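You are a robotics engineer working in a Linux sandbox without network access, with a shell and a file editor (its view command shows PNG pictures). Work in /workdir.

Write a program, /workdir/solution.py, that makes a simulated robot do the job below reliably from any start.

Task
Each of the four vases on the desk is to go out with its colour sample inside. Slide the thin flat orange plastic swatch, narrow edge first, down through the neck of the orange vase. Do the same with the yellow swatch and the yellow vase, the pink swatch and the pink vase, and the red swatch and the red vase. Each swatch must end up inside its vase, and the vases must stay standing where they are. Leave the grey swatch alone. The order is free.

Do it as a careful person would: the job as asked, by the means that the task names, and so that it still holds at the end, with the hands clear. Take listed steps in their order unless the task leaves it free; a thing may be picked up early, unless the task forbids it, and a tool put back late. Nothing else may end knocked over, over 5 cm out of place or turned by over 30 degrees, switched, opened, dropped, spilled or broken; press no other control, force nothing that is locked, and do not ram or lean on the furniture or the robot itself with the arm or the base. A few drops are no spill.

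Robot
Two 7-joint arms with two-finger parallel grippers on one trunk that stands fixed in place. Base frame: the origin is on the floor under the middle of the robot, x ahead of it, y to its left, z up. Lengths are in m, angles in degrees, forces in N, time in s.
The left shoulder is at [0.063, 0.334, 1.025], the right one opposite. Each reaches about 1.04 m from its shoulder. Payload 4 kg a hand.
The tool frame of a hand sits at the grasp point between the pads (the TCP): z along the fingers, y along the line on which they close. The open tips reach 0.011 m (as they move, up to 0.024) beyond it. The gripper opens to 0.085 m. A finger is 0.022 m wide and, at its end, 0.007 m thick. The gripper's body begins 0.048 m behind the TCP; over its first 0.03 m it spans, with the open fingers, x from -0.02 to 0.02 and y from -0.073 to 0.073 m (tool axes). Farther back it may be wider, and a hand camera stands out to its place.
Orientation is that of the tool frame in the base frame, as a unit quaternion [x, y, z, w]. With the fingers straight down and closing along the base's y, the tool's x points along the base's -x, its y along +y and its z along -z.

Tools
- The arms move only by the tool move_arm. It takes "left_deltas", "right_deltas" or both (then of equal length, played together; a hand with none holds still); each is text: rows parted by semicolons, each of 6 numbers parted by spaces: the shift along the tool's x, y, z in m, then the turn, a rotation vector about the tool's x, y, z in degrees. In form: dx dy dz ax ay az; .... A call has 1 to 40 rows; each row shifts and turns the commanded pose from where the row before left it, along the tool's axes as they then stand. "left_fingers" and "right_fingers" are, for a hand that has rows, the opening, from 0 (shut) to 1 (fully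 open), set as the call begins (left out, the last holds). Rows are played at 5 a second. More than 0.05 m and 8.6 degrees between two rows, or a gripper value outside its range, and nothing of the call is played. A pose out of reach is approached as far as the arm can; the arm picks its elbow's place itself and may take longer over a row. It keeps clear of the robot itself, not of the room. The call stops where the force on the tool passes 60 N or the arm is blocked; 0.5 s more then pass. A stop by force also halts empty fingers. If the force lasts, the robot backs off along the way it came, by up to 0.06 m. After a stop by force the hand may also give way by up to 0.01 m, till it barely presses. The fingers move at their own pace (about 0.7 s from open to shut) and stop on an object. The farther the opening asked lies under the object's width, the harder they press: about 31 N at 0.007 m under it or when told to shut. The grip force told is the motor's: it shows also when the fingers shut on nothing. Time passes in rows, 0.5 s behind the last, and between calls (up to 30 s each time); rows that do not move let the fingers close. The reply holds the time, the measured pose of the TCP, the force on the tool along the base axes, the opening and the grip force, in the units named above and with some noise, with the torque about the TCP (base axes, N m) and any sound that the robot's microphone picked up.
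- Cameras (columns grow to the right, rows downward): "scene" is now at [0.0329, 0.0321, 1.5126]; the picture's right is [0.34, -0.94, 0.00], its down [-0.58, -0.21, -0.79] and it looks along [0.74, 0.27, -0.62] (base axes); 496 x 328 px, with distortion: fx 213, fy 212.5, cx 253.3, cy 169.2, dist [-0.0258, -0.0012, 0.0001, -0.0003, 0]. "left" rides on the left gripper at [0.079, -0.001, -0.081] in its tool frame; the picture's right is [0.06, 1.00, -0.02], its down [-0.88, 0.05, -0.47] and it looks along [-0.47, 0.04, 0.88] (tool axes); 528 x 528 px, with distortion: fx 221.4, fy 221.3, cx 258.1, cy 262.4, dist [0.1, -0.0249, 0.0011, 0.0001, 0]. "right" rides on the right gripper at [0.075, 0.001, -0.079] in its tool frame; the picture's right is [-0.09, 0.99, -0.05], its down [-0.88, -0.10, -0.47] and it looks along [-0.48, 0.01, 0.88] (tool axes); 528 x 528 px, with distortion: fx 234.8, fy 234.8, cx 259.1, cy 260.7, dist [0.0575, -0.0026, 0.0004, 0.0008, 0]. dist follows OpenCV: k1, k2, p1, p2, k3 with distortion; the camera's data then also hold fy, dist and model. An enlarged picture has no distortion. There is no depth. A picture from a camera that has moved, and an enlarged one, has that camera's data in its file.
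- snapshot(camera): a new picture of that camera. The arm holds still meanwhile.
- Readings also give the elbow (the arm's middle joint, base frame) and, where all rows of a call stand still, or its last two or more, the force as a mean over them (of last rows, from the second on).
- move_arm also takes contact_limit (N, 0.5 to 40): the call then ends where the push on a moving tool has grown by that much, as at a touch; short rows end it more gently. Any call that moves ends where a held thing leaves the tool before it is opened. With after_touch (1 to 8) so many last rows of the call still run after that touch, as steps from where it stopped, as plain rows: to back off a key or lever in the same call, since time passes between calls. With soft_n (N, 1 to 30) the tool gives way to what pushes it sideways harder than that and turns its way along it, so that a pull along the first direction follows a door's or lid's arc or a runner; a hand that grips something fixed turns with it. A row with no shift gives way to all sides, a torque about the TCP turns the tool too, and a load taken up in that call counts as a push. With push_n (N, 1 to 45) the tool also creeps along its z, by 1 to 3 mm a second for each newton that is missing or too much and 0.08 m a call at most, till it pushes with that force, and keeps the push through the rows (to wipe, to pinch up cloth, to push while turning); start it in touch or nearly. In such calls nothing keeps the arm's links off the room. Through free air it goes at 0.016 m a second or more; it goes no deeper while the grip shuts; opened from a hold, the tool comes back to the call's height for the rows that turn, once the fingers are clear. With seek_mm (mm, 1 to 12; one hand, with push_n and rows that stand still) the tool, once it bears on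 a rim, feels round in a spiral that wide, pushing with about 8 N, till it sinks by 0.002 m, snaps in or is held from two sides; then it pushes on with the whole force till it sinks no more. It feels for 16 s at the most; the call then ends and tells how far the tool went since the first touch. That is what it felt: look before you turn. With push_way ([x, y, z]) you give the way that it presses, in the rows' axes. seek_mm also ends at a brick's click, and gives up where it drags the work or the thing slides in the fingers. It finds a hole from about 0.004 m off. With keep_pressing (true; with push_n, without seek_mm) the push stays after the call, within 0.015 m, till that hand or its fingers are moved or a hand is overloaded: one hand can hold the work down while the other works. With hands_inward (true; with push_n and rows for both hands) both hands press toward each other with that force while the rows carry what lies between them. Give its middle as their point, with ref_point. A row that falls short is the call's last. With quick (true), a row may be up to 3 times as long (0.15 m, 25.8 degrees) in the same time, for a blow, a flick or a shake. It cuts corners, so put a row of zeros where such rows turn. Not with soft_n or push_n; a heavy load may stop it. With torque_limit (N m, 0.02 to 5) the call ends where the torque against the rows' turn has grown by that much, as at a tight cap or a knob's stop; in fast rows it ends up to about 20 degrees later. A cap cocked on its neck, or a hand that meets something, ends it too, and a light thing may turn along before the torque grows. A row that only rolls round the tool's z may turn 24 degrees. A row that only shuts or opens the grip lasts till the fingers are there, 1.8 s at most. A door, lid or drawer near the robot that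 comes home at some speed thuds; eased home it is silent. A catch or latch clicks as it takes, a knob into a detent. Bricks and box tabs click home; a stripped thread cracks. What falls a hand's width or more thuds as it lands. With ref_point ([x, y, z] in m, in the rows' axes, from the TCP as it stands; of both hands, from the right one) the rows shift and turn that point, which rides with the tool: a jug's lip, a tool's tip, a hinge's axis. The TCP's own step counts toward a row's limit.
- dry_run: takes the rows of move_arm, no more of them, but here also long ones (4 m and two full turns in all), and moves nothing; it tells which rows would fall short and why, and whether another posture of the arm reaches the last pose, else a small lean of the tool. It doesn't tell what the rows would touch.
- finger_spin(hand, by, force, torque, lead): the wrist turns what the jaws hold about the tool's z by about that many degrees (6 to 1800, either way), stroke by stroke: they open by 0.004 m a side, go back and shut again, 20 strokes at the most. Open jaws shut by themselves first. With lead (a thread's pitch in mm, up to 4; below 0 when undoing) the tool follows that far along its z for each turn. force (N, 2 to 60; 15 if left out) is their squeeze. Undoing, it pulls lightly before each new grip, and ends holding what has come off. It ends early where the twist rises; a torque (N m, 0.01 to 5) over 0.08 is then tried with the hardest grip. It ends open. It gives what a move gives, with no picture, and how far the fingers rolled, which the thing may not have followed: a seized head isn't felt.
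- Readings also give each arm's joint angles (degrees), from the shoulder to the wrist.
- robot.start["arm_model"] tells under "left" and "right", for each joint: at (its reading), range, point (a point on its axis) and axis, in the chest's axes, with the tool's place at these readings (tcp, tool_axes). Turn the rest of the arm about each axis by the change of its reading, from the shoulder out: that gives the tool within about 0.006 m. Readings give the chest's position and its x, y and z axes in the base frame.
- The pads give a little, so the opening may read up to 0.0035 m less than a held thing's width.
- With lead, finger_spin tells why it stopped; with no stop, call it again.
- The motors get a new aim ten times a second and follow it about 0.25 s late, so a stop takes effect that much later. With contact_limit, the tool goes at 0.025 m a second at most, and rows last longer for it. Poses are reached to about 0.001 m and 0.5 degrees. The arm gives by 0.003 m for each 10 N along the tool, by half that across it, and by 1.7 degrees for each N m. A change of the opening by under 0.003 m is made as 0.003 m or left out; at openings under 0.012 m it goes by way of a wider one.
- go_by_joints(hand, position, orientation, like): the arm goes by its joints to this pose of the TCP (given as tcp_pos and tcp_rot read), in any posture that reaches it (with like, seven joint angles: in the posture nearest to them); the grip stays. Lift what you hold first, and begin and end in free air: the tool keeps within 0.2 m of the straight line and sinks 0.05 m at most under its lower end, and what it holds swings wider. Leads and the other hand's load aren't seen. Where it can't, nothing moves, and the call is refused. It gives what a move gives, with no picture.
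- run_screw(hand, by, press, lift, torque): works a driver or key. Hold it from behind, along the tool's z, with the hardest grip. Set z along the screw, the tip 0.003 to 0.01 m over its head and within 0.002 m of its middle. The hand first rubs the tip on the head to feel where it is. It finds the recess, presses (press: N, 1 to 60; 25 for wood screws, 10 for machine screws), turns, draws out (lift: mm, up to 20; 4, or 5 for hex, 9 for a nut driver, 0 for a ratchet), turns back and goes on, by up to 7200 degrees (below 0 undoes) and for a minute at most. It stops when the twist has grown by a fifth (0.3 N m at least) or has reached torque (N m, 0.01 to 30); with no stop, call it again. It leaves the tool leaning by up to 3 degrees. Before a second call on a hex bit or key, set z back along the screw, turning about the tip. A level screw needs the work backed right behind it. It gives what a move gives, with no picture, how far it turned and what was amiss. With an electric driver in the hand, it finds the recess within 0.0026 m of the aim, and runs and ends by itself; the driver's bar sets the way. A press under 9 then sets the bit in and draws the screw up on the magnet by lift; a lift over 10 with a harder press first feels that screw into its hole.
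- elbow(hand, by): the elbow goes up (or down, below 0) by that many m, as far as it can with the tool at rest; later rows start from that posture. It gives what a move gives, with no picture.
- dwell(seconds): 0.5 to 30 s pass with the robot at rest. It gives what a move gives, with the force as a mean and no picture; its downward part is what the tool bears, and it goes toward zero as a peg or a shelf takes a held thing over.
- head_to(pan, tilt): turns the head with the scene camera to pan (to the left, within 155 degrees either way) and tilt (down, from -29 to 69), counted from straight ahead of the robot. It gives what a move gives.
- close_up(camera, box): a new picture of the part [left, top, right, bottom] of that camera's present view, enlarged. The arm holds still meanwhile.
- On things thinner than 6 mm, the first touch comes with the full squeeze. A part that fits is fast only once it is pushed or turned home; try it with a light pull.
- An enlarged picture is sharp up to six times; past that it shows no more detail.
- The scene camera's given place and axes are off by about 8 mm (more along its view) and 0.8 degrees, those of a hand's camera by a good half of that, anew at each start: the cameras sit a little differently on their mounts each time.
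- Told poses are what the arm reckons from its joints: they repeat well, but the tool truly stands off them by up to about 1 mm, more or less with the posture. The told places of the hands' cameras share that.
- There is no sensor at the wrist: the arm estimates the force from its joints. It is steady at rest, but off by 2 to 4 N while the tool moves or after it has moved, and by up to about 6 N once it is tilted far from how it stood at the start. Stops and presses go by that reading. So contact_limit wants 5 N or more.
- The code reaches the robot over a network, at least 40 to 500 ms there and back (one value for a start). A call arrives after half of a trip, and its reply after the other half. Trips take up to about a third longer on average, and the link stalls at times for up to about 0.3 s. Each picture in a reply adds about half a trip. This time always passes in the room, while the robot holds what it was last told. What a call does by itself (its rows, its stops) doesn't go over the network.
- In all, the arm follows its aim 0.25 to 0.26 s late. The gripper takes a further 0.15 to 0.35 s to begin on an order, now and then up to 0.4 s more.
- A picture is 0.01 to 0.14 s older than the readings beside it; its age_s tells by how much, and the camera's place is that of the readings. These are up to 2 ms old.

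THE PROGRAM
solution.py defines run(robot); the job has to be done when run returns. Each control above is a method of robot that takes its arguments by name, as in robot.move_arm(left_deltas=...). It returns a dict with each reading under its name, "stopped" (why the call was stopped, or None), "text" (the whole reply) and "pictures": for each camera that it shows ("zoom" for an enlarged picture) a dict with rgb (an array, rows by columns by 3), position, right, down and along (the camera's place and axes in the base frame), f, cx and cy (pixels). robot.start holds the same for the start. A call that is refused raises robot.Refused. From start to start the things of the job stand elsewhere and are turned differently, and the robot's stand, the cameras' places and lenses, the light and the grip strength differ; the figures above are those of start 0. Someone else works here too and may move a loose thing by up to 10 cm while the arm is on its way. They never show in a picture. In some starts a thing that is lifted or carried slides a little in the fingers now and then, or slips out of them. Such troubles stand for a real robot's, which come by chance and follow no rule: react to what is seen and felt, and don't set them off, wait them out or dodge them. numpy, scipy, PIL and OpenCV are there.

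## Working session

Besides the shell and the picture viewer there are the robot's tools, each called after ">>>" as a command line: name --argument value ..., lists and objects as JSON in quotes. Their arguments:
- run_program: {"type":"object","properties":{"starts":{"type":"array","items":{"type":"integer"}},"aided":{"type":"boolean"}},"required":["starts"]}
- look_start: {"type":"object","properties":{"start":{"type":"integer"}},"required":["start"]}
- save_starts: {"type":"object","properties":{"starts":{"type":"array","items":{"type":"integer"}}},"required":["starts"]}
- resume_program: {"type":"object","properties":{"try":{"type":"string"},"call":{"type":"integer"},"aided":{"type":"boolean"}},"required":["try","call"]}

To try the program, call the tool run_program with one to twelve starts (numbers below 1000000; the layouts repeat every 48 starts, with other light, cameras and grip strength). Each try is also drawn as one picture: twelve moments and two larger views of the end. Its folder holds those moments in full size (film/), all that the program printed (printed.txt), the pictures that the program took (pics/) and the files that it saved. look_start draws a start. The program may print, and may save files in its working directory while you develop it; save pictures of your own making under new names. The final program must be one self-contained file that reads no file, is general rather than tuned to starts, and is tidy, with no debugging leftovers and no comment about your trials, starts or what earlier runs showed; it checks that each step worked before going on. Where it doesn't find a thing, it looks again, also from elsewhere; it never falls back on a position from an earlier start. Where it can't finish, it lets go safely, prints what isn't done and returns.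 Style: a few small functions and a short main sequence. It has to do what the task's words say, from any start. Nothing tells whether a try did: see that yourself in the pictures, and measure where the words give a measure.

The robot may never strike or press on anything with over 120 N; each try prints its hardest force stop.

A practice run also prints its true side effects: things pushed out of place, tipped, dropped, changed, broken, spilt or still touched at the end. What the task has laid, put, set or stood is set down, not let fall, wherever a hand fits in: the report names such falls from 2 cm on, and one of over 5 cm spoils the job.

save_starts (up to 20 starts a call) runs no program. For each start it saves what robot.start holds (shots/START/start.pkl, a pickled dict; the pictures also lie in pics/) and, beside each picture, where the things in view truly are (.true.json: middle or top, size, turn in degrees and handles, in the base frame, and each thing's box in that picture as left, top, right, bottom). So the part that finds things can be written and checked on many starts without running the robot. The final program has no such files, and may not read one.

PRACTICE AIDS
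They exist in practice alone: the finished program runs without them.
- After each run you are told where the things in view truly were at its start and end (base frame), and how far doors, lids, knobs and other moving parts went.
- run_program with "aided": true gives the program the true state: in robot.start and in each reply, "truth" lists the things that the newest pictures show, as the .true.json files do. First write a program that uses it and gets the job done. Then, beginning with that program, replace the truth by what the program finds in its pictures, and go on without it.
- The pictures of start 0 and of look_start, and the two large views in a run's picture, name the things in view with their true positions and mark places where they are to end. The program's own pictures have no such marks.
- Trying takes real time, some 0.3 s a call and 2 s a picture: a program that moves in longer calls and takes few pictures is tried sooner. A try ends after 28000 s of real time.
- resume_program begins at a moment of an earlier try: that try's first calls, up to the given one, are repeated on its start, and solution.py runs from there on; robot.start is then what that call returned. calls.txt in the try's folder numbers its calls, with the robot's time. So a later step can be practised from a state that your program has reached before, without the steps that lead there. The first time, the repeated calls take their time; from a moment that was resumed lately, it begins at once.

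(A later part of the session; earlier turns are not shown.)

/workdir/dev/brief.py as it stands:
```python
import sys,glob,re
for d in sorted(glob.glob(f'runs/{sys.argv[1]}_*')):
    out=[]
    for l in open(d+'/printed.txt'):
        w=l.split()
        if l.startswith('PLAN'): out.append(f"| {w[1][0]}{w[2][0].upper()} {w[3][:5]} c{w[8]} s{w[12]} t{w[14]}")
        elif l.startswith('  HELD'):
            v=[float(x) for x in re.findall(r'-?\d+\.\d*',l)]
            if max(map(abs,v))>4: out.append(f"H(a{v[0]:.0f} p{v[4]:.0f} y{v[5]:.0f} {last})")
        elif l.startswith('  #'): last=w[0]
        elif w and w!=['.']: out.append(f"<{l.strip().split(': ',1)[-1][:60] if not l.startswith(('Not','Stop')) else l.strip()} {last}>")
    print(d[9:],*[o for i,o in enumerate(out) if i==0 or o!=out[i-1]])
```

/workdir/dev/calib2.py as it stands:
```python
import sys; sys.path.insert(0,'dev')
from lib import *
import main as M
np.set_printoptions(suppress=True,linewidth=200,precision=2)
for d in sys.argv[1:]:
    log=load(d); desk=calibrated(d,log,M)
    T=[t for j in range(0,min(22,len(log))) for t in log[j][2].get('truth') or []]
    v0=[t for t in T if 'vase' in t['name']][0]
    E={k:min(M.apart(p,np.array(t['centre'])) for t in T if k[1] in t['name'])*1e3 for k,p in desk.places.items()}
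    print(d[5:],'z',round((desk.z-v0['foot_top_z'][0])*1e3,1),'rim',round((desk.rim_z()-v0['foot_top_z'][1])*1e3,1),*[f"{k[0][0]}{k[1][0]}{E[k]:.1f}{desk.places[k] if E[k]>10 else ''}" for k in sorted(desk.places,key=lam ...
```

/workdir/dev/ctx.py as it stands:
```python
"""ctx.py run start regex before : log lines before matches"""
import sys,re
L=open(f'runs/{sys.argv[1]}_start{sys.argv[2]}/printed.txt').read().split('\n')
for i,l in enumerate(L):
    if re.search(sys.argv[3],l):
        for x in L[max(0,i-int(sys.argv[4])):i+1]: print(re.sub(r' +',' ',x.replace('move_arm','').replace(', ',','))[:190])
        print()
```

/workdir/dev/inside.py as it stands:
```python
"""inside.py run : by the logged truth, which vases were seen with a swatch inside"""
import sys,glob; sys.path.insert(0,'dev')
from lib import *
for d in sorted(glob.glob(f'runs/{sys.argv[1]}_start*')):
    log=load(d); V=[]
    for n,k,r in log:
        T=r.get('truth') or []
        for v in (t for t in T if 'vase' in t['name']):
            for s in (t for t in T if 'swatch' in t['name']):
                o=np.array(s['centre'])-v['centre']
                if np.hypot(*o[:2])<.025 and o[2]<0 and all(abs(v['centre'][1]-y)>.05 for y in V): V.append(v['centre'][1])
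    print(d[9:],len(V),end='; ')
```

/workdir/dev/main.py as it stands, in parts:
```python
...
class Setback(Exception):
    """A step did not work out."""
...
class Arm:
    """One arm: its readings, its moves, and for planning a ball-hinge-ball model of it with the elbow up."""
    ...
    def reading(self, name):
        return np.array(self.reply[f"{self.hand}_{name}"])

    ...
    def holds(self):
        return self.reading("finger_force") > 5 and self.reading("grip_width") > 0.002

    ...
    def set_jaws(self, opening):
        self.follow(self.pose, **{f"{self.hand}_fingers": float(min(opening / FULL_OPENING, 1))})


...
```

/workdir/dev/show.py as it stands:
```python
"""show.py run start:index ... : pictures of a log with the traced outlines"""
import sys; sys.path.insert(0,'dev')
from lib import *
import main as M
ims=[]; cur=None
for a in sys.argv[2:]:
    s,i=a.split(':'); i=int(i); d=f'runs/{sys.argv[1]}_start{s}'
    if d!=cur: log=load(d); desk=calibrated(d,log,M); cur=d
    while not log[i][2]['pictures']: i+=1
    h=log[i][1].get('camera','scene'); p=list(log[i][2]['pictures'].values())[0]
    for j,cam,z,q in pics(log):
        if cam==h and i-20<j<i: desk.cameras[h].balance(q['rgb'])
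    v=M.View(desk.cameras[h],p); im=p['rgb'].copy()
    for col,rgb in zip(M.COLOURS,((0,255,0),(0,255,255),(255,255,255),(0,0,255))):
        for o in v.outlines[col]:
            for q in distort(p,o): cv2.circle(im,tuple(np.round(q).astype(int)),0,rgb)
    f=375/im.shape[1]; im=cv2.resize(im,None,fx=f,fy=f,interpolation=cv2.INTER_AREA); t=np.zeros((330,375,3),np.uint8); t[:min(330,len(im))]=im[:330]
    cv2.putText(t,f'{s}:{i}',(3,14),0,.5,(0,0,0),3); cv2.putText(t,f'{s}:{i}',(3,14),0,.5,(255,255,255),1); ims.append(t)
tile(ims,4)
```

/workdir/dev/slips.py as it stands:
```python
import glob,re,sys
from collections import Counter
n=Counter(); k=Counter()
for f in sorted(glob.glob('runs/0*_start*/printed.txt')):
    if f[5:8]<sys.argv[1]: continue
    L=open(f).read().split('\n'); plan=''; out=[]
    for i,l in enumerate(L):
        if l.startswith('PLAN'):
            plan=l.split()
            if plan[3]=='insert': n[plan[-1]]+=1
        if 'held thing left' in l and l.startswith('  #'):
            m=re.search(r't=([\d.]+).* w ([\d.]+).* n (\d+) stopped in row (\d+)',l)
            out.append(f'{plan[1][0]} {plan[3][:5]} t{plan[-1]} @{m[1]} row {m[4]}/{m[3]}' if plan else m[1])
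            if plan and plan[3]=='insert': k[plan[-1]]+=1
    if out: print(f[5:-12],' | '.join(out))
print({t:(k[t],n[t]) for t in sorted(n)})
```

```bash
cd /workdir && export OMP_NUM_THREADS=1 && python3 dev/ctx.py 016 35 "missed" 13 | cut -c1-125; grep "PLAN orange" runs/016_start35/printed.txt; python3 dev/calib2.py runs/016_start* | sed 's/gs[0-9.]*\[[^]]*\]/gs?/' | awk '{m=0; for(i=6;i<=NF;i++){v=substr($i,3)+0; if(v>m)m=v; o=o substr($i,1,2) " "} print $1,$3,$5,m,o; o=""}'
```

```text
 #92 t=219.1 go_by_joints l [0.5004,0.35,1.1798] [-17 -9 3 106 -34 50 53] w 0.0847 F [-0.2,1.5,-1.7] n 1 
 #93 t=222.8 r [0.7696,-0.1935,0.9192] [16 53 9 48 -5 64 -9] w 0.0851 F [0.9,0.4,0.2] n 15 
 #96 t=226.0 r [0.7695,-0.1937,0.9196] [16 53 9 48 -5 64 -9] w 0.0464 F [1.1,0.4,0.3] n 2 
 #97 t=228.3 r [0.7697,-0.194,0.7702] [16 62 8 58 -6 46 -9] w 0.0464 F [1.0,-0.1,1.0] n 8 
 #100 t=230.7 r [0.7697,-0.194,0.7703] [16 62 8 58 -6 46 -9] w 0.0464 F [1.0,0.0,0.9] n 2 
 #101 t=232.4 r [0.7694,-0.1937,0.7457] [15 64 8 58 -6 44 -8] w 0.0464 F [1.3,0.3,0.4] n 5 
 #102 t=233.5 r [0.7701,-0.1938,0.7433] [16 64 8 58 -6 43 -9] w 0.0464 F [0.5,0.5,-0.3] n 2 
 #103 t=236.3 r [0.7701,-0.1937,0.7334] [15 65 8 58 -6 43 -9] w 0.0464 F [0.9,-0.1,1.3] n 22 stopped in row 11 (right hand): 
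 #104 t=237.5 r [0.7697,-0.1948,0.7355] [15 65 8 58 -6 43 -9] w 0.0464 F [1.5,0.3,0.6] n 2 
 #105 t=239.0 r [0.7698,-0.1948,0.7358] [15 64 8 58 -6 43 -8] w 0.0211 F [1.6,-0.4,0.3] n 2 
 #106 t=241.1 r [0.7697,-0.1948,0.9203] [15 53 8 48 -5 64 -9] w 0.0211 F [0.4,0.0,1.2] n 6 
 #107 t=242.9 r [0.7697,-0.1947,0.9196] [15 53 8 48 -5 64 -9] w 0.0851 F [0.5,-0.1,1.1] n 2 
 #110 t=247.6 r [0.6218,-0.2565,1.0303] [-17 21 -22 94 -8 40 72] w 0.0851 F [1.4,-0.8,-1.1] n 13 
orange: the fingers missed the swatch

PLAN orange right insert 0.789 -0.194 0 cost 1.7 heading 0 skew 0 tilt 15
PLAN orange right slide_swatch 0.707 -0.235 2 cost 13.9 heading -60 skew -62 tilt 15
PLAN orange right slide_swatch 0.738 -0.234 3 cost 9.8 heading 15 skew 12 tilt 5
PLAN orange right shift_swatch 0.754 -0.215 3 cost 5.8 heading 93 skew -90 tilt 12
PLAN orange right insert 0.815 -0.184 -49 cost 0.8 heading -49 skew 0 tilt 20
016_start25 0.4 -0.0 1.5 ys os gs ps rs ov yv pv rv 
016_start26 -0.1 0.2 2.3 ys os gs ps rs ov yv pv rv 
016_start27 1.4 1.4 2.8 ys os gs ps rs ov yv pv rv 
016_start29 -0.2 0.8 2.2 ys os gs ps rs ov yv pv rv 
016_start30 -0.4 -0.4 1 ys os gs ps rs ov yv pv rv 
016_start31 0.6 -0.9 2.1 ys os gs ps rs ov yv pv rv 
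016_start32 1.1 0.4 1.2 ys os gs ps rs ov yv pv rv 
016_start33 1.2 0.3 2.3 ys os gs ps rs ov yv pv rv 
016_start34 -0.4 -0.3 1 ys os gs ps rs ov yv pv rv 
016_start35 0.8 0.4 1.5 ys os gs ps rs ov yv pv rv 
016_start69 -0.3 -1.4 2.6 ys os gs ps rs ov yv pv rv 
016_start8 1.1 0.9 2.8 ys os gs ps rs ov yv pv rv 
```

```bash
cd /workdir && export OMP_NUM_THREADS=1 && cp dev/main.py dev/main_v2d.py && cat > dev/stress.py <<'E'

# ---- DEV: let go on the way to the vase, to practise finding and regripping
_move = Arm.move
_state = {}
def _drop_move(self, *path, **options):
    rng = _state.setdefault('rng', np.random.default_rng(int(abs(sum(self.robot.start['pictures']['scene']['position'])) * 1e5)))
    if self.holds() and len(path) == 12 and not options and _state.get('n', 0) < 4 and rng.random() < 0.6:
        _state['n'] = _state.get('n', 0) + 1
        k = int(rng.integers(7, 13))
        _move(self, *path[:k])
        print('  DROP at', k)
        self.set_jaws(self.reading('grip_width') + 0.008)
        raise Setback('test drop %d' % k)
    _move(self, *path, **options)
Arm.move = _drop_move
E
cat dev/main.py dev/rec.py dev/stress.py > solution.py; python3 -c "import solution"; grep -c thud runs/016_start*/printed.txt | cut -d: -f2 | tr '\n' ' '
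```

```text
1 4 0 2 1 4 4 2 0 4 2 4 
```

>>> run_program --starts '[48,51,58,60,61,76,53,62]' --aided true

```text
start 48: the program ran to its end; ended at 523 s after 259 calls; force stops 0; side effects: swatch on the floor; picture: runs/017_start48/film.png
truly, at the start (base frame, m): colour swatch middle [0.832, -0.062, 0.8], turned -54.0 degrees; printed vase middle [0.734, -0.258, 0.867], turned 18.0 degrees; colour swatch middle [0.859, -0.34, 0.8], turned 102.0 degrees; printed vase middle [0.589, 0.023, 0.867], turned -42.0 degrees; colour swatch middle [0.798, 0.435, 0.803], turned -67.0 degrees; printed vase middle [0.637, 0.306, 0.867], turned 133.0 degrees; colour swatch middle [0.776, 0.561, 0.803], turned -164.0 degrees; printed vase middle [0.643, 0.488, 0.867], turned 107.0 degrees
truly, at the end (base frame, m): colour swatch middle [0.735, -0.256, 0.839], turned -60.0 degrees; printed vase middle [0.735, -0.257, 0.867], turned 18.0 degrees; colour swatch middle [0.59, 0.012, 0.838], turned -77.0 degrees; printed vase middle [0.588, 0.023, 0.867], turned -42.0 degrees; colour swatch middle [0.471, 0.309, 0.004], turned -39.0 degrees; printed vase middle [0.637, 0.306, 0.867], turned 132.0 degrees; printed vase middle [0.643, 0.488, 0.867], turned 106.0 degrees
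truly, parts that move: upper file drawer slides from 0 (shut) to 359 (open) mm: 0 at the start, 0 to 0 on the way, 0 at the end
                                                                                                                                                                                                                                                                                                                                                                                                                                                                                                                                                                                                                                                                                                                                                                                                                                                                                                                                                                                                                                                                                                                                                                                                                                                                                                                                                                                                                                                                                                                                                                                                                                                                                                                                                                                                                                                                                                                                                                                                                                                                                                                                                                                                                                                                                                                                                               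                                                                                                                                                                                                                                   .

start 51: the program ran to its end; ended at 479 s after 271 calls; force stops 0; side effects: swatch on the floor; picture: runs/017_start51/film.png
truly, at the start (base frame, m): colour swatch middle [0.847, -0.093, 0.773], turned 139.0 degrees; printed vase middle [0.735, -0.238, 0.836], turned -119.0 degrees; colour swatch middle [0.869, -0.291, 0.773], turned 60.0 degrees; printed vase middle [0.625, -0.031, 0.836], turned 48.0 degrees; colour swatch middle [0.882, 0.373, 0.776], turned 12.0 degrees; printed vase middle [0.745, 0.269, 0.836], turned -16.0 degrees; colour swatch middle [0.865, 0.47, 0.776], turned 14.0 degrees; printed vase middle [0.748, 0.439, 0.836], turned -16.0 degrees
truly, at the end (base frame, m): printed vase middle [0.735, -0.238, 0.836], turned -119.0 degrees; printed vase middle [0.625, -0.031, 0.836], turned 48.0 degrees; colour swatch middle [0.716, -0.042, -0.004], turned 102.0 degrees; printed vase middle [0.745, 0.269, 0.836], turned -15.0 degrees; colour swatch middle [0.753, 0.44, 0.8], turned -174.0 degrees; printed vase middle [0.748, 0.439, 0.836], turned -16.0 degrees
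                                                                                                                                                                                                                                                                                                                                                                                                                                                                                                                                                                                                                                                                                                                                                                                                                                                                                                                                                                                                                                                                                                                                                                                                                                                                                                                                                                                                                                                                                                                                                                                                                                                                                                                                                                                                                                                                                                                                                                                                                                                                                                                                                                                                                                                                                                                                                                                                                                                                                                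                                                                                                  .

start 58: the program ran to its end; ended at 597 s after 323 calls; force stops 0; side effects: none; picture: runs/017_start58/film.png
truly, at the start (base frame, m): colour swatch middle [0.784, -0.179, 0.694], turned 17.0 degrees; printed vase middle [0.677, -0.283, 0.749], turned -9.0 degrees; colour swatch middle [0.774, -0.306, 0.694], turned 1.0 degrees; printed vase middle [0.615, -0.094, 0.749], turned -141.0 degrees; colour swatch middle [0.842, 0.217, 0.697], turned 147.0 degrees; printed vase middle [0.675, 0.145, 0.749], turned 151.0 degrees; colour swatch middle [0.833, 0.367, 0.697], turned -153.0 degrees; printed vase middle [0.737, 0.332, 0.749], turned -106.0 degrees
truly, at the end (base frame, m): colour swatch middle [0.675, -0.285, 0.718], turned 13.0 degrees; printed vase middle [0.679, -0.284, 0.749], turned -9.0 degrees; printed vase middle [0.615, -0.094, 0.749], turned -141.0 degrees; printed vase middle [0.675, 0.145, 0.749], turned 151.0 degrees; colour swatch middle [0.787, 0.345, 0.696], turned 122.0 degrees; printed vase middle [0.737, 0.332, 0.749], turned -106.0 degrees
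truly, parts that move: filament printer door turns from 0 (shut) to 100 (open) degrees: 0 at the start, 0 to 0 on the way, 0 at the end
                                                                                                                                                                                                                                                                                                                                                                                                                                                                                                                                                                                                                                                                                                                                                                                                                                                                                                                                                                                                                                                                                                                                                                                                                                                                                                                                                                                                                                                                                                                                                                                                                                                                                                                                                                                                                                                                                                                                                                                                                                                                                                                                                                                                                                                                                                                                                       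                                                                                                                                                                                                                                           .

start 60: the program ran to its end; ended at 847 s after 440 calls; force stops 0; side effects: none; picture: runs/017_start60/film.png
truly, at the start (base frame, m): colour swatch middle [0.816, -0.281, 0.694], turned -65.0 degrees; printed vase middle [0.737, -0.355, 0.75], turned 102.0 degrees; colour swatch middle [0.836, -0.413, 0.694], turned -45.0 degrees; printed vase middle [0.723, -0.15, 0.75], turned 130.0 degrees; colour swatch middle [0.904, 0.211, 0.697], turned 88.0 degrees; printed vase middle [0.638, 0.114, 0.75], turned 66.0 degrees; colour swatch middle [0.887, 0.345, 0.697], turned 80.0 degrees; printed vase middle [0.786, 0.295, 0.75], turned 15.0 degrees
truly, at the end (base frame, m): printed vase middle [0.736, -0.355, 0.75], turned 102.0 degrees; printed vase middle [0.724, -0.148, 0.75], turned 129.0 degrees; printed vase middle [0.636, 0.115, 0.75], turned 66.0 degrees; colour swatch middle [0.951, 0.311, 0.708], turned 3.0 degrees; printed vase middle [0.783, 0.295, 0.75], turned 15.0 degrees
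truly, parts that move: filament printer door turns from 0 (shut) to 100 (open) degrees: 0 at the start, 0 to 0 on the way, 0 at the end
                                                                                                                                                                                                                                                                                                                                                                                                                                                                                                                                                                                                                                                                                                                                                                                                                                                                                                                                                                                                                                                                                                                                                                                                                                                                                                                                                                                                                                                                                                                                                                                                                                                                                                                                                                                                                                                                                                                                                                                                                                                                                                                                                                                                                                                                                                                                                       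                                                                                                                                                                                                                                           .

start 61: the program ran to its end; ended at 794 s after 441 calls; force stops 0; side effects: none; picture: runs/017_start61/film.png
truly, at the start (base frame, m): colour swatch middle [0.817, -0.265, 0.728], turned 3.0 degrees; printed vase middle [0.631, -0.377, 0.787], turned -174.0 degrees; colour swatch middle [0.773, -0.496, 0.728], turned -149.0 degrees; printed vase middle [0.598, -0.132, 0.787], turned -82.0 degrees; colour swatch middle [0.852, 0.231, 0.731], turned 12.0 degrees; printed vase middle [0.687, 0.106, 0.787], turned -161.0 degrees; colour swatch middle [0.838, 0.311, 0.731], turned -5.0 degrees; printed vase middle [0.695, 0.259, 0.787], turned 98.0 degrees
truly, at the end (base frame, m): colour swatch middle [0.631, -0.377, 0.762], turned -5.0 degrees; printed vase middle [0.629, -0.377, 0.787], turned -174.0 degrees; colour swatch middle [0.592, -0.123, 0.761], turned -60.0 degrees; printed vase middle [0.598, -0.132, 0.787], turned -82.0 degrees; colour swatch middle [0.686, 0.105, 0.762], turned 179.0 degrees; printed vase middle [0.687, 0.106, 0.787], turned -161.0 degrees; printed vase middle [0.694, 0.258, 0.787], turned 98.0 degrees
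truly, parts that move: upper file drawer slides from 0 (shut) to 329 (open) mm: 0 at the start, 0 to 0 on the way, 0 at the end
                                                                                                                                                                                                                                                                                                                                                                                                                                                                                                                                                                                                                                                                                                                                                                                                                                                                                                                                                                                                                                                                                                                                                                                                                                                                                                                                                                                                                                                                                                                                                                                                                                                                                                                                                                                                                                                                                                                                                                                                                                                                                                                                                                                                                                                                                                                                                               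                                                                                                                                                                                                                                   .

start 76: the program ran to its end; ended at 1085 s after 538 calls; force stops 0; side effects: none; picture: runs/017_start76/film.png
truly, at the start (base frame, m): colour swatch middle [0.824, -0.262, 0.826], turned 88.0 degrees; printed vase middle [0.71, -0.425, 0.889], turned -136.0 degrees; colour swatch middle [0.835, -0.404, 0.826], turned -17.0 degrees; printed vase middle [0.656, -0.148, 0.889], turned 67.0 degrees; colour swatch middle [0.872, 0.164, 0.829], turned 104.0 degrees; printed vase middle [0.644, 0.131, 0.889], turned 79.0 degrees; colour swatch middle [0.891, 0.376, 0.829], turned 72.0 degrees; printed vase middle [0.761, 0.31, 0.889], turned -99.0 degrees
truly, at the end (base frame, m): colour swatch middle [0.766, -0.489, 0.826], turned -29.0 degrees; printed vase middle [0.71, -0.425, 0.889], turned -136.0 degrees; colour swatch middle [0.656, -0.136, 0.861], turned -89.0 degrees; printed vase middle [0.655, -0.147, 0.889], turned 66.0 degrees; colour swatch middle [0.647, 0.143, 0.862], turned 96.0 degrees; printed vase middle [0.645, 0.131, 0.889], turned 79.0 degrees; printed vase middle [0.761, 0.309, 0.889], turned -99.0 degrees
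                                                                                                                                                                                                                                                                                                                                                                                                                                                                                                                                                                                                                                                                                                                                                                                                                                                                                                                                                                                                                                                                                                                                                                                                                                                                                                                                                                                                                                                                                                                                                                                                                                                                                                                                                                                                                                                                                                                                                                                                                                                                                                                                                                                                                                                                                                                                                                                                                                                                                                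                                                                                                  .

start 53: the program ran to its end; ended at 705 s after 341 calls; force stops 0; side effects: none; picture: runs/017_start53/film.png
truly, at the start (base frame, m): colour swatch middle [0.848, -0.313, 0.712], turned 175.0 degrees; printed vase middle [0.698, -0.38, 0.774], turned -83.0 degrees; colour swatch middle [0.801, -0.421, 0.712], turned 36.0 degrees; printed vase middle [0.688, -0.173, 0.774], turned -152.0 degrees; colour swatch middle [0.899, 0.21, 0.715], turned 3.0 degrees; printed vase middle [0.749, 0.091, 0.774], turned 5.0 degrees; colour swatch middle [0.883, 0.265, 0.715], turned -17.0 degrees; printed vase middle [0.775, 0.286, 0.774], turned 161.0 degrees
truly, at the end (base frame, m): colour swatch middle [0.701, -0.383, 0.748], turned 74.0 degrees; printed vase middle [0.698, -0.38, 0.774], turned -83.0 degrees; printed vase middle [0.688, -0.173, 0.774], turned -152.0 degrees; printed vase middle [0.749, 0.091, 0.774], turned 5.0 degrees; colour swatch middle [0.846, 0.293, 0.715], turned -103.0 degrees; printed vase middle [0.773, 0.287, 0.774], turned 161.0 degrees
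truly, parts that move: top white drawer slides from 0 (shut) to 339 (open) mm: 39.7 at the start, 39.7 to 39.7 on the way, 39.7 at the end
                                                                                                                                                                                                                                                                                                                                                                                                                                                                                                                                                                                                                                                                                                                                                                                                                                                                                                                                                                                                                                                                                                                                                                                                                                                                                                                                                                                                                                                                                                                                                                                                                                                                                                                                                                                                                                                                                                                                                                                                                                                                                                                                                                                                                                                                                                                                                    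                                                                                                                                                                                                                                              .

start 62: the program ran to its end; ended at 653 s after 360 calls; force stops 0; side effects: none; picture: runs/017_start62/film.png
truly, at the start (base frame, m): colour swatch middle [0.829, -0.15, 0.815], turned 7.0 degrees; printed vase middle [0.732, -0.241, 0.887], turned -83.0 degrees; colour swatch middle [0.794, -0.332, 0.815], turned -36.0 degrees; printed vase middle [0.603, -0.011, 0.887], turned -103.0 degrees; colour swatch middle [0.829, 0.395, 0.818], turned -179.0 degrees; printed vase middle [0.678, 0.272, 0.887], turned -12.0 degrees; colour swatch middle [0.808, 0.496, 0.818], turned -111.0 degrees; printed vase middle [0.703, 0.489, 0.887], turned 77.0 degrees
truly, at the end (base frame, m): colour swatch middle [0.731, -0.242, 0.857], turned -45.0 degrees; printed vase middle [0.731, -0.241, 0.887], turned -84.0 degrees; colour swatch middle [0.602, 0.003, 0.856], turned 94.0 degrees; printed vase middle [0.603, -0.011, 0.887], turned -103.0 degrees; printed vase middle [0.676, 0.273, 0.887], turned -12.0 degrees; printed vase middle [0.701, 0.491, 0.887], turned 77.0 degrees
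                                                                                                                                                                                                                                                                                                                                                                                                                                                                                                                                                                                                                                                                                                                                                                                                                                                                                                                                                                                                                                                                                                                                                                                                                                                                                                                                                                                                                                                                                                                                                                                                                                                                                                                                                                                                                                                                                                                                                                                                                                                                                                                                                                                                                                                                                                                                                                                                                                                                                                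                                                                                                  .
```

```bash
cd /workdir && export OMP_NUM_THREADS=1 && cp dev/main.py solution.py && python3 dev/brief.py 017 | sed -E "s/( <the swatch can't be reached where it lies #[0-9]+>)+/ <UNREACHABLE>/g; s/ s0 t[0-9]+//g; s/the swatch //g" | cut -c1-1100; python3 dev/inside.py 017
```

```text
start48 | pL inser c2.2 <DROP at 8 #39> <test drop 8 #49> | rL inser c1.4 <DROP at 7 #65> <test drop 7 #68> | rL inser c11.3 | oL shift c3.3 | oR inser c0.3 <DROP at 11 #142> <test drop 11 #148> | oR inser c1.0 | yR shift c6.6 s90 t30 | yR inser c1.7 <DROP at 10 #219> <test drop 10 #222> | yR inser c0.3 <All four swatches are in their vases. #259>
start51 | pL inser c0.6 <DROP at 10 #39> <test drop 10 #49> | rL shift c8.9 | rL inser c0.6 <DROP at 8 #87> <test drop 8 #90> | rL slide c13.7 s60 t20 | rL slide c16.6 s-74 t30 | oR inser c0.8 | yR inser c0.4 | rL slide c16.6 s45 t25 | rL shift c6.1 s90 t24 | rL inser c0.4 <All four swatches are in their vases. #271>
start53 | pL inser c1.9 | rL slide c19.7 s32 t25 | rL slide c25.5 s32 t20 <could not be slid all the way #89> | rL shift c14.0 <slipped out #108> | rL slide c16.7 s41 t25 | oR inser c0.3 <slipped out #145> | oR inser c0.3 <slipped out #163> | oR inser c0.3 <slipped out #181> | oR shift c3.3 s90 t27 | yR shift c5.2 | yR inser c1.0 H(a-2 p9 y-0 #242) | rL shift c9.7 | rL inser c1.2 <DROP at 8 #299> <test drop 8 #302> <UNREACHABLE> | oR inser c0.3 <UNREACHABLE> <Not in their vases: red #341>
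start58 | pL inser c0.5 | rL shift c7.2 | rL inser c0.4 <things have moved #88> | rL inser c0.5 <DROP at 8 #105> <test drop 8 #108> | rL slide c28.0 s-8 t30 | oR inser c0.4 | yR shift c4.6 | yR inser c0.3 | rL slide c31.7 s-9 t30 | rL slide c35.7 s-12 t30 | rL slide c40.9 s-13 t30 | rL slide c38.7 s1 t40 | rL slide c58.2 s-18 t30 | rL slide c58.5 s-22 t30 <UNREACHABLE> <Not in their vases: red #323>
start60 | pL shift c3.7 s90 t27 | pL inser c0.4 | rL shift c10.1 s90 t21 | oR inser c0.3 <DROP at 10 #136> <test drop 10 #139> | oR inser c1.2 | yR shift c5.4 | yR inser c0.9 | rR slide c9.9 s-79 t30 | rR shift c5.7 s90 t33 <there is no way to a handy place #265> | rR shift c7.9 | rL inser c1.9 <DROP at 8 #307> <test drop 8 #329> | oL shift c5.5 | rL inser c0.3 <DROP at 10 #383> <test drop 10 #389> | rL shift c6.5 | rL inser c0.3 <DROP at 11 #427> <test drop 11 #437> <Not in their vases: orange #440>
start61 | pL inser c0.4 <DROP at 8 #39> <test drop 8 #42> | pL shift c7.5 s90 t12 <there is no way to a handy place #63> | pL slide c10.9 s16 t25 | pL slide c13.1 s60 t5 | rL inser c0.4 | oR inser c0.3 | yR inser c0.3 <DROP at 11 #182> <test drop 11 #192> | yR slide c0.3 s-88 t35 | yR shift c4.9 | yR inser c0.4 <DROP at 9 #247> <test drop 9 #250> | pL slide c8.9 s29 t25 | pL slide c11.6 s14 t35 | pL shift c8.5 s10 t48 | pL inser c0.3 <DROP at 8 #325> <test drop 8 #328> | yR slide c10.7 s88 t35 | yR shift c6.0 s90 t36 | yR inser c2.5 | pL inser c0.3 <All four swatches are in their vases. #441>
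start62 | pL inser c0.5 <DROP at 12 #39> <test drop 12 #49> | rL slide c19.1 s-84 t20 | rL shift c11.8 s10 t54 | rL inser c0.5 | oR shift c3.7 | oR inser c0.3 <DROP at 9 #161> <test drop 9 #164> | oL slide c11.1 s-10 t50 | oL shift c5.2 | yR shift c7.2 | yR inser c0.5 <DROP at 9 #246> <test drop 9 #252> | yR slide c7.9 s-57 t35 | yR shift c4.5 | oR inser c0.3 | yR inser c0.4 H(a0 p4 y0 #340) <All four swatches are in their vases. #360>
start76 | pL shift c3.9 s90 t42 | pL inser c1.0 | rL shift c6.9 s90 t30 | rL shift c4.2 s10 t39 | rL inser c0.3 <DROP at 7 #138> <test drop 7 #141> | rL inser c0.3 | oR shift c3.3 s90 t30 | oR inser c0.3 <DROP at 10 #215> <test drop 10 #218> | oR slide c9.9 s-85 t45 | oR slide c10.6 s80 t50 | yR inser c3.9 <DROP at 9 #269> <test drop 9 #279> | yL slide c2.1 s7 t50 | yL inser c2.0 | oR slide c11.3 s34 t15 | oR slide c12.2 s19 t10 | oR slide c11.8 s-87 t30 | oR slide c12.3 s78 t35 | oR slide c12.6 s-88 t45 | oR slide c12.9 s77 t50 | oR slide c13.5 | oR slide c13.5 s15 t10 | oR slide c11.5 s89 t50 | oR slide c11.4 s89 t50 | oR slide c9.7 s89 t35 | oR slide c12.2 s75 t35 <Not in their vases: orange #538>
start48 3; start51 3; start53 3; start58 3; start60 3; start61 4; start62 4; start76 3; 
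```

```bash
cd /workdir && export OMP_NUM_THREADS=1 && python3 dev/slips.py 016; grep "PLAN orange" runs/017_start76/printed.txt | cut -d' ' -f4- | tr '\n' ';'; echo; grep "PLAN red" runs/017_start58/printed.txt | cut -d' ' -f4- | tr '\n' ';'; echo; grep -E "PLAN (red|orange)" runs/017_start60/printed.txt | cut -d' ' -f2-7 | tr '\n' ';'; for s in 48 51; do python3 dev/ctx.py 017 $s "DROP" 2 | head -2| cut -c1-100; done; python3 dev/show.py 017 60:308 60:310 60:312 60:314 60:339 60:429 60:433 60:437
```

```text
016_start29 r inser t30 @221.1 row 5/6 | r inser t20 @277.2 row 6/6
016_start31 o inser t15 @304.7 row 4/6 | o inser t25 @365.4 row 5/6
016_start34 r shift t15 @156.7 row 7/8
016_start69 p inser t30 @161.8 row 6/6 | p inser t25 @187.6 row 4/6 | y inser t30 @378.6 row 5/6
017_start53 r shift t24 @249.2 row 7/8 | o inser t25 @318.9 row 6/6 | o inser t30 @347.3 row 4/6 | o inser t30 @376.5 row 5/6
{'15': (1, 24), '20': (1, 22), '25': (3, 20), '30': (5, 29), '35': (0, 3), '40': (0, 6), '45': (0, 4), '50': (0, 3), '55': (0, 1)}
shift_swatch 0.825 -0.261 88 cost 3.3 heading -2 skew 90 tilt 30;insert 0.826 -0.26 51 cost 0.3 heading 51 skew 0 tilt 30;slide_swatch 0.779 -0.469 -35 cost 9.9 heading 60 skew -85 tilt 45;slide_swatch 0.778 -0.471 -35 cost 10.6 heading 45 skew 80 tilt 50;slide_swatch 0.778 -0.47 -34 cost 11.3 heading 0 skew 34 tilt 15;slide_swatch 0.778 -0.471 -34 cost 12.2 heading -15 skew 19 tilt 10;slide_swatch 0.775 -0.474 -33 cost 11.8 heading 60 skew -87 tilt 30;slide_swatch 0.775 -0.474 -33 cost 12.3 heading 45 skew 78 tilt 35;slide_swatch 0.776 -0.474 -32 cost 12.6 heading 60 skew -88 tilt 45;slide_swatch 0.774 -0.476 -32 cost 12.9 heading 45 skew 77 tilt 50;slide_swatch 0.773 -0.475 -30 cost 13.5 heading -30 skew 0 tilt 10;slide_swatch 0.771 -0.48 -30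 cost 13.5 heading -15 skew 15 tilt 10;slide_swatch 0.769 -0.483 -29 cost 11.5 heading 60 skew 89 tilt 50;slide_swatch 0.768 -0.484 -29 cost 11.4 heading 60 skew 89 tilt 50;slide_swatch 0.767 -0.486 -29 cost 9.7 heading 60 skew 89 tilt 35;slide_swatch 0.766 -0.487 -30 cost 12.2 heading 45 skew 75 tilt 35;
shift_swatch 0.834 0.367 27 cost 7.2 heading 27 skew 0 tilt 15;insert 0.832 0.216 0 cost 0.4 heading 0 skew 0 tilt 25;insert 0.837 0.126 -9 cost 0.5 heading -9 skew 0 tilt 20;slide_swatch 0.792 0.348 -67 cost 28.0 heading -75 skew -8 tilt 30;slide_swatch 0.791 0.345 -66 cost 31.7 heading -75 skew -9 tilt 30;slide_swatch 0.791 0.346 -63 cost 35.7 heading -75 skew -12 tilt 30;slide_swatch 0.79 0.346 -62 cost 40.9 heading -75 skew -13 tilt 30;slide_swatch 0.79 0.347 -61 cost 38.7 heading -60 skew 1 tilt 40;slide_swatch 0.794 0.343 -57 cost 58.2 heading -75 skew -18 tilt 30;slide_swatch 0.793 0.345 -53 cost 58.5 heading -75 skew -22 tilt 30;
red left shift_swatch 0.887 0.345 80;orange right insert 0.796 0.162 50;orange right insert 0.816 -0.281 -65;red right slide_swatch 0.723 -0.302 34;red right shift_swatch 0.669 -0.291 35;red right shift_swatch 0.669 -0.292 35;red left insert 0.761 -0.083 -51;orange left shift_swatch 0.673 0.2 -57;red left insert 0.792 0.019 -24;red left shift_swatch 0.826 0.203 -30;red left insert 0.795 0.113 -51; #38 t=98.4 l [0.73,0.4381,1.018] [-21 56 -3 27 -22 95 84] w 0.0315 F [1.2,-1.7,0.4] n 6 
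 #39 t=101.0 l [0.6505,0.3397,1.0597] [12 44 11 41 11 98 86] w 0.0315 F [-0.8,0.2,0.2] n 9 
 #38 t=90.7 l [0.836,0.3665,0.9817] [ 1 58 12 27 -7 75 -8] w 0.0301 F [0.1,-0.6,1.5] n 6 
 #39 t=95.8 l [0.7406,0.2884,1.0404] [21 56 14 26 22 95 76] w 0.0301 F [-0.8,1.4,0.0] n 21 
```

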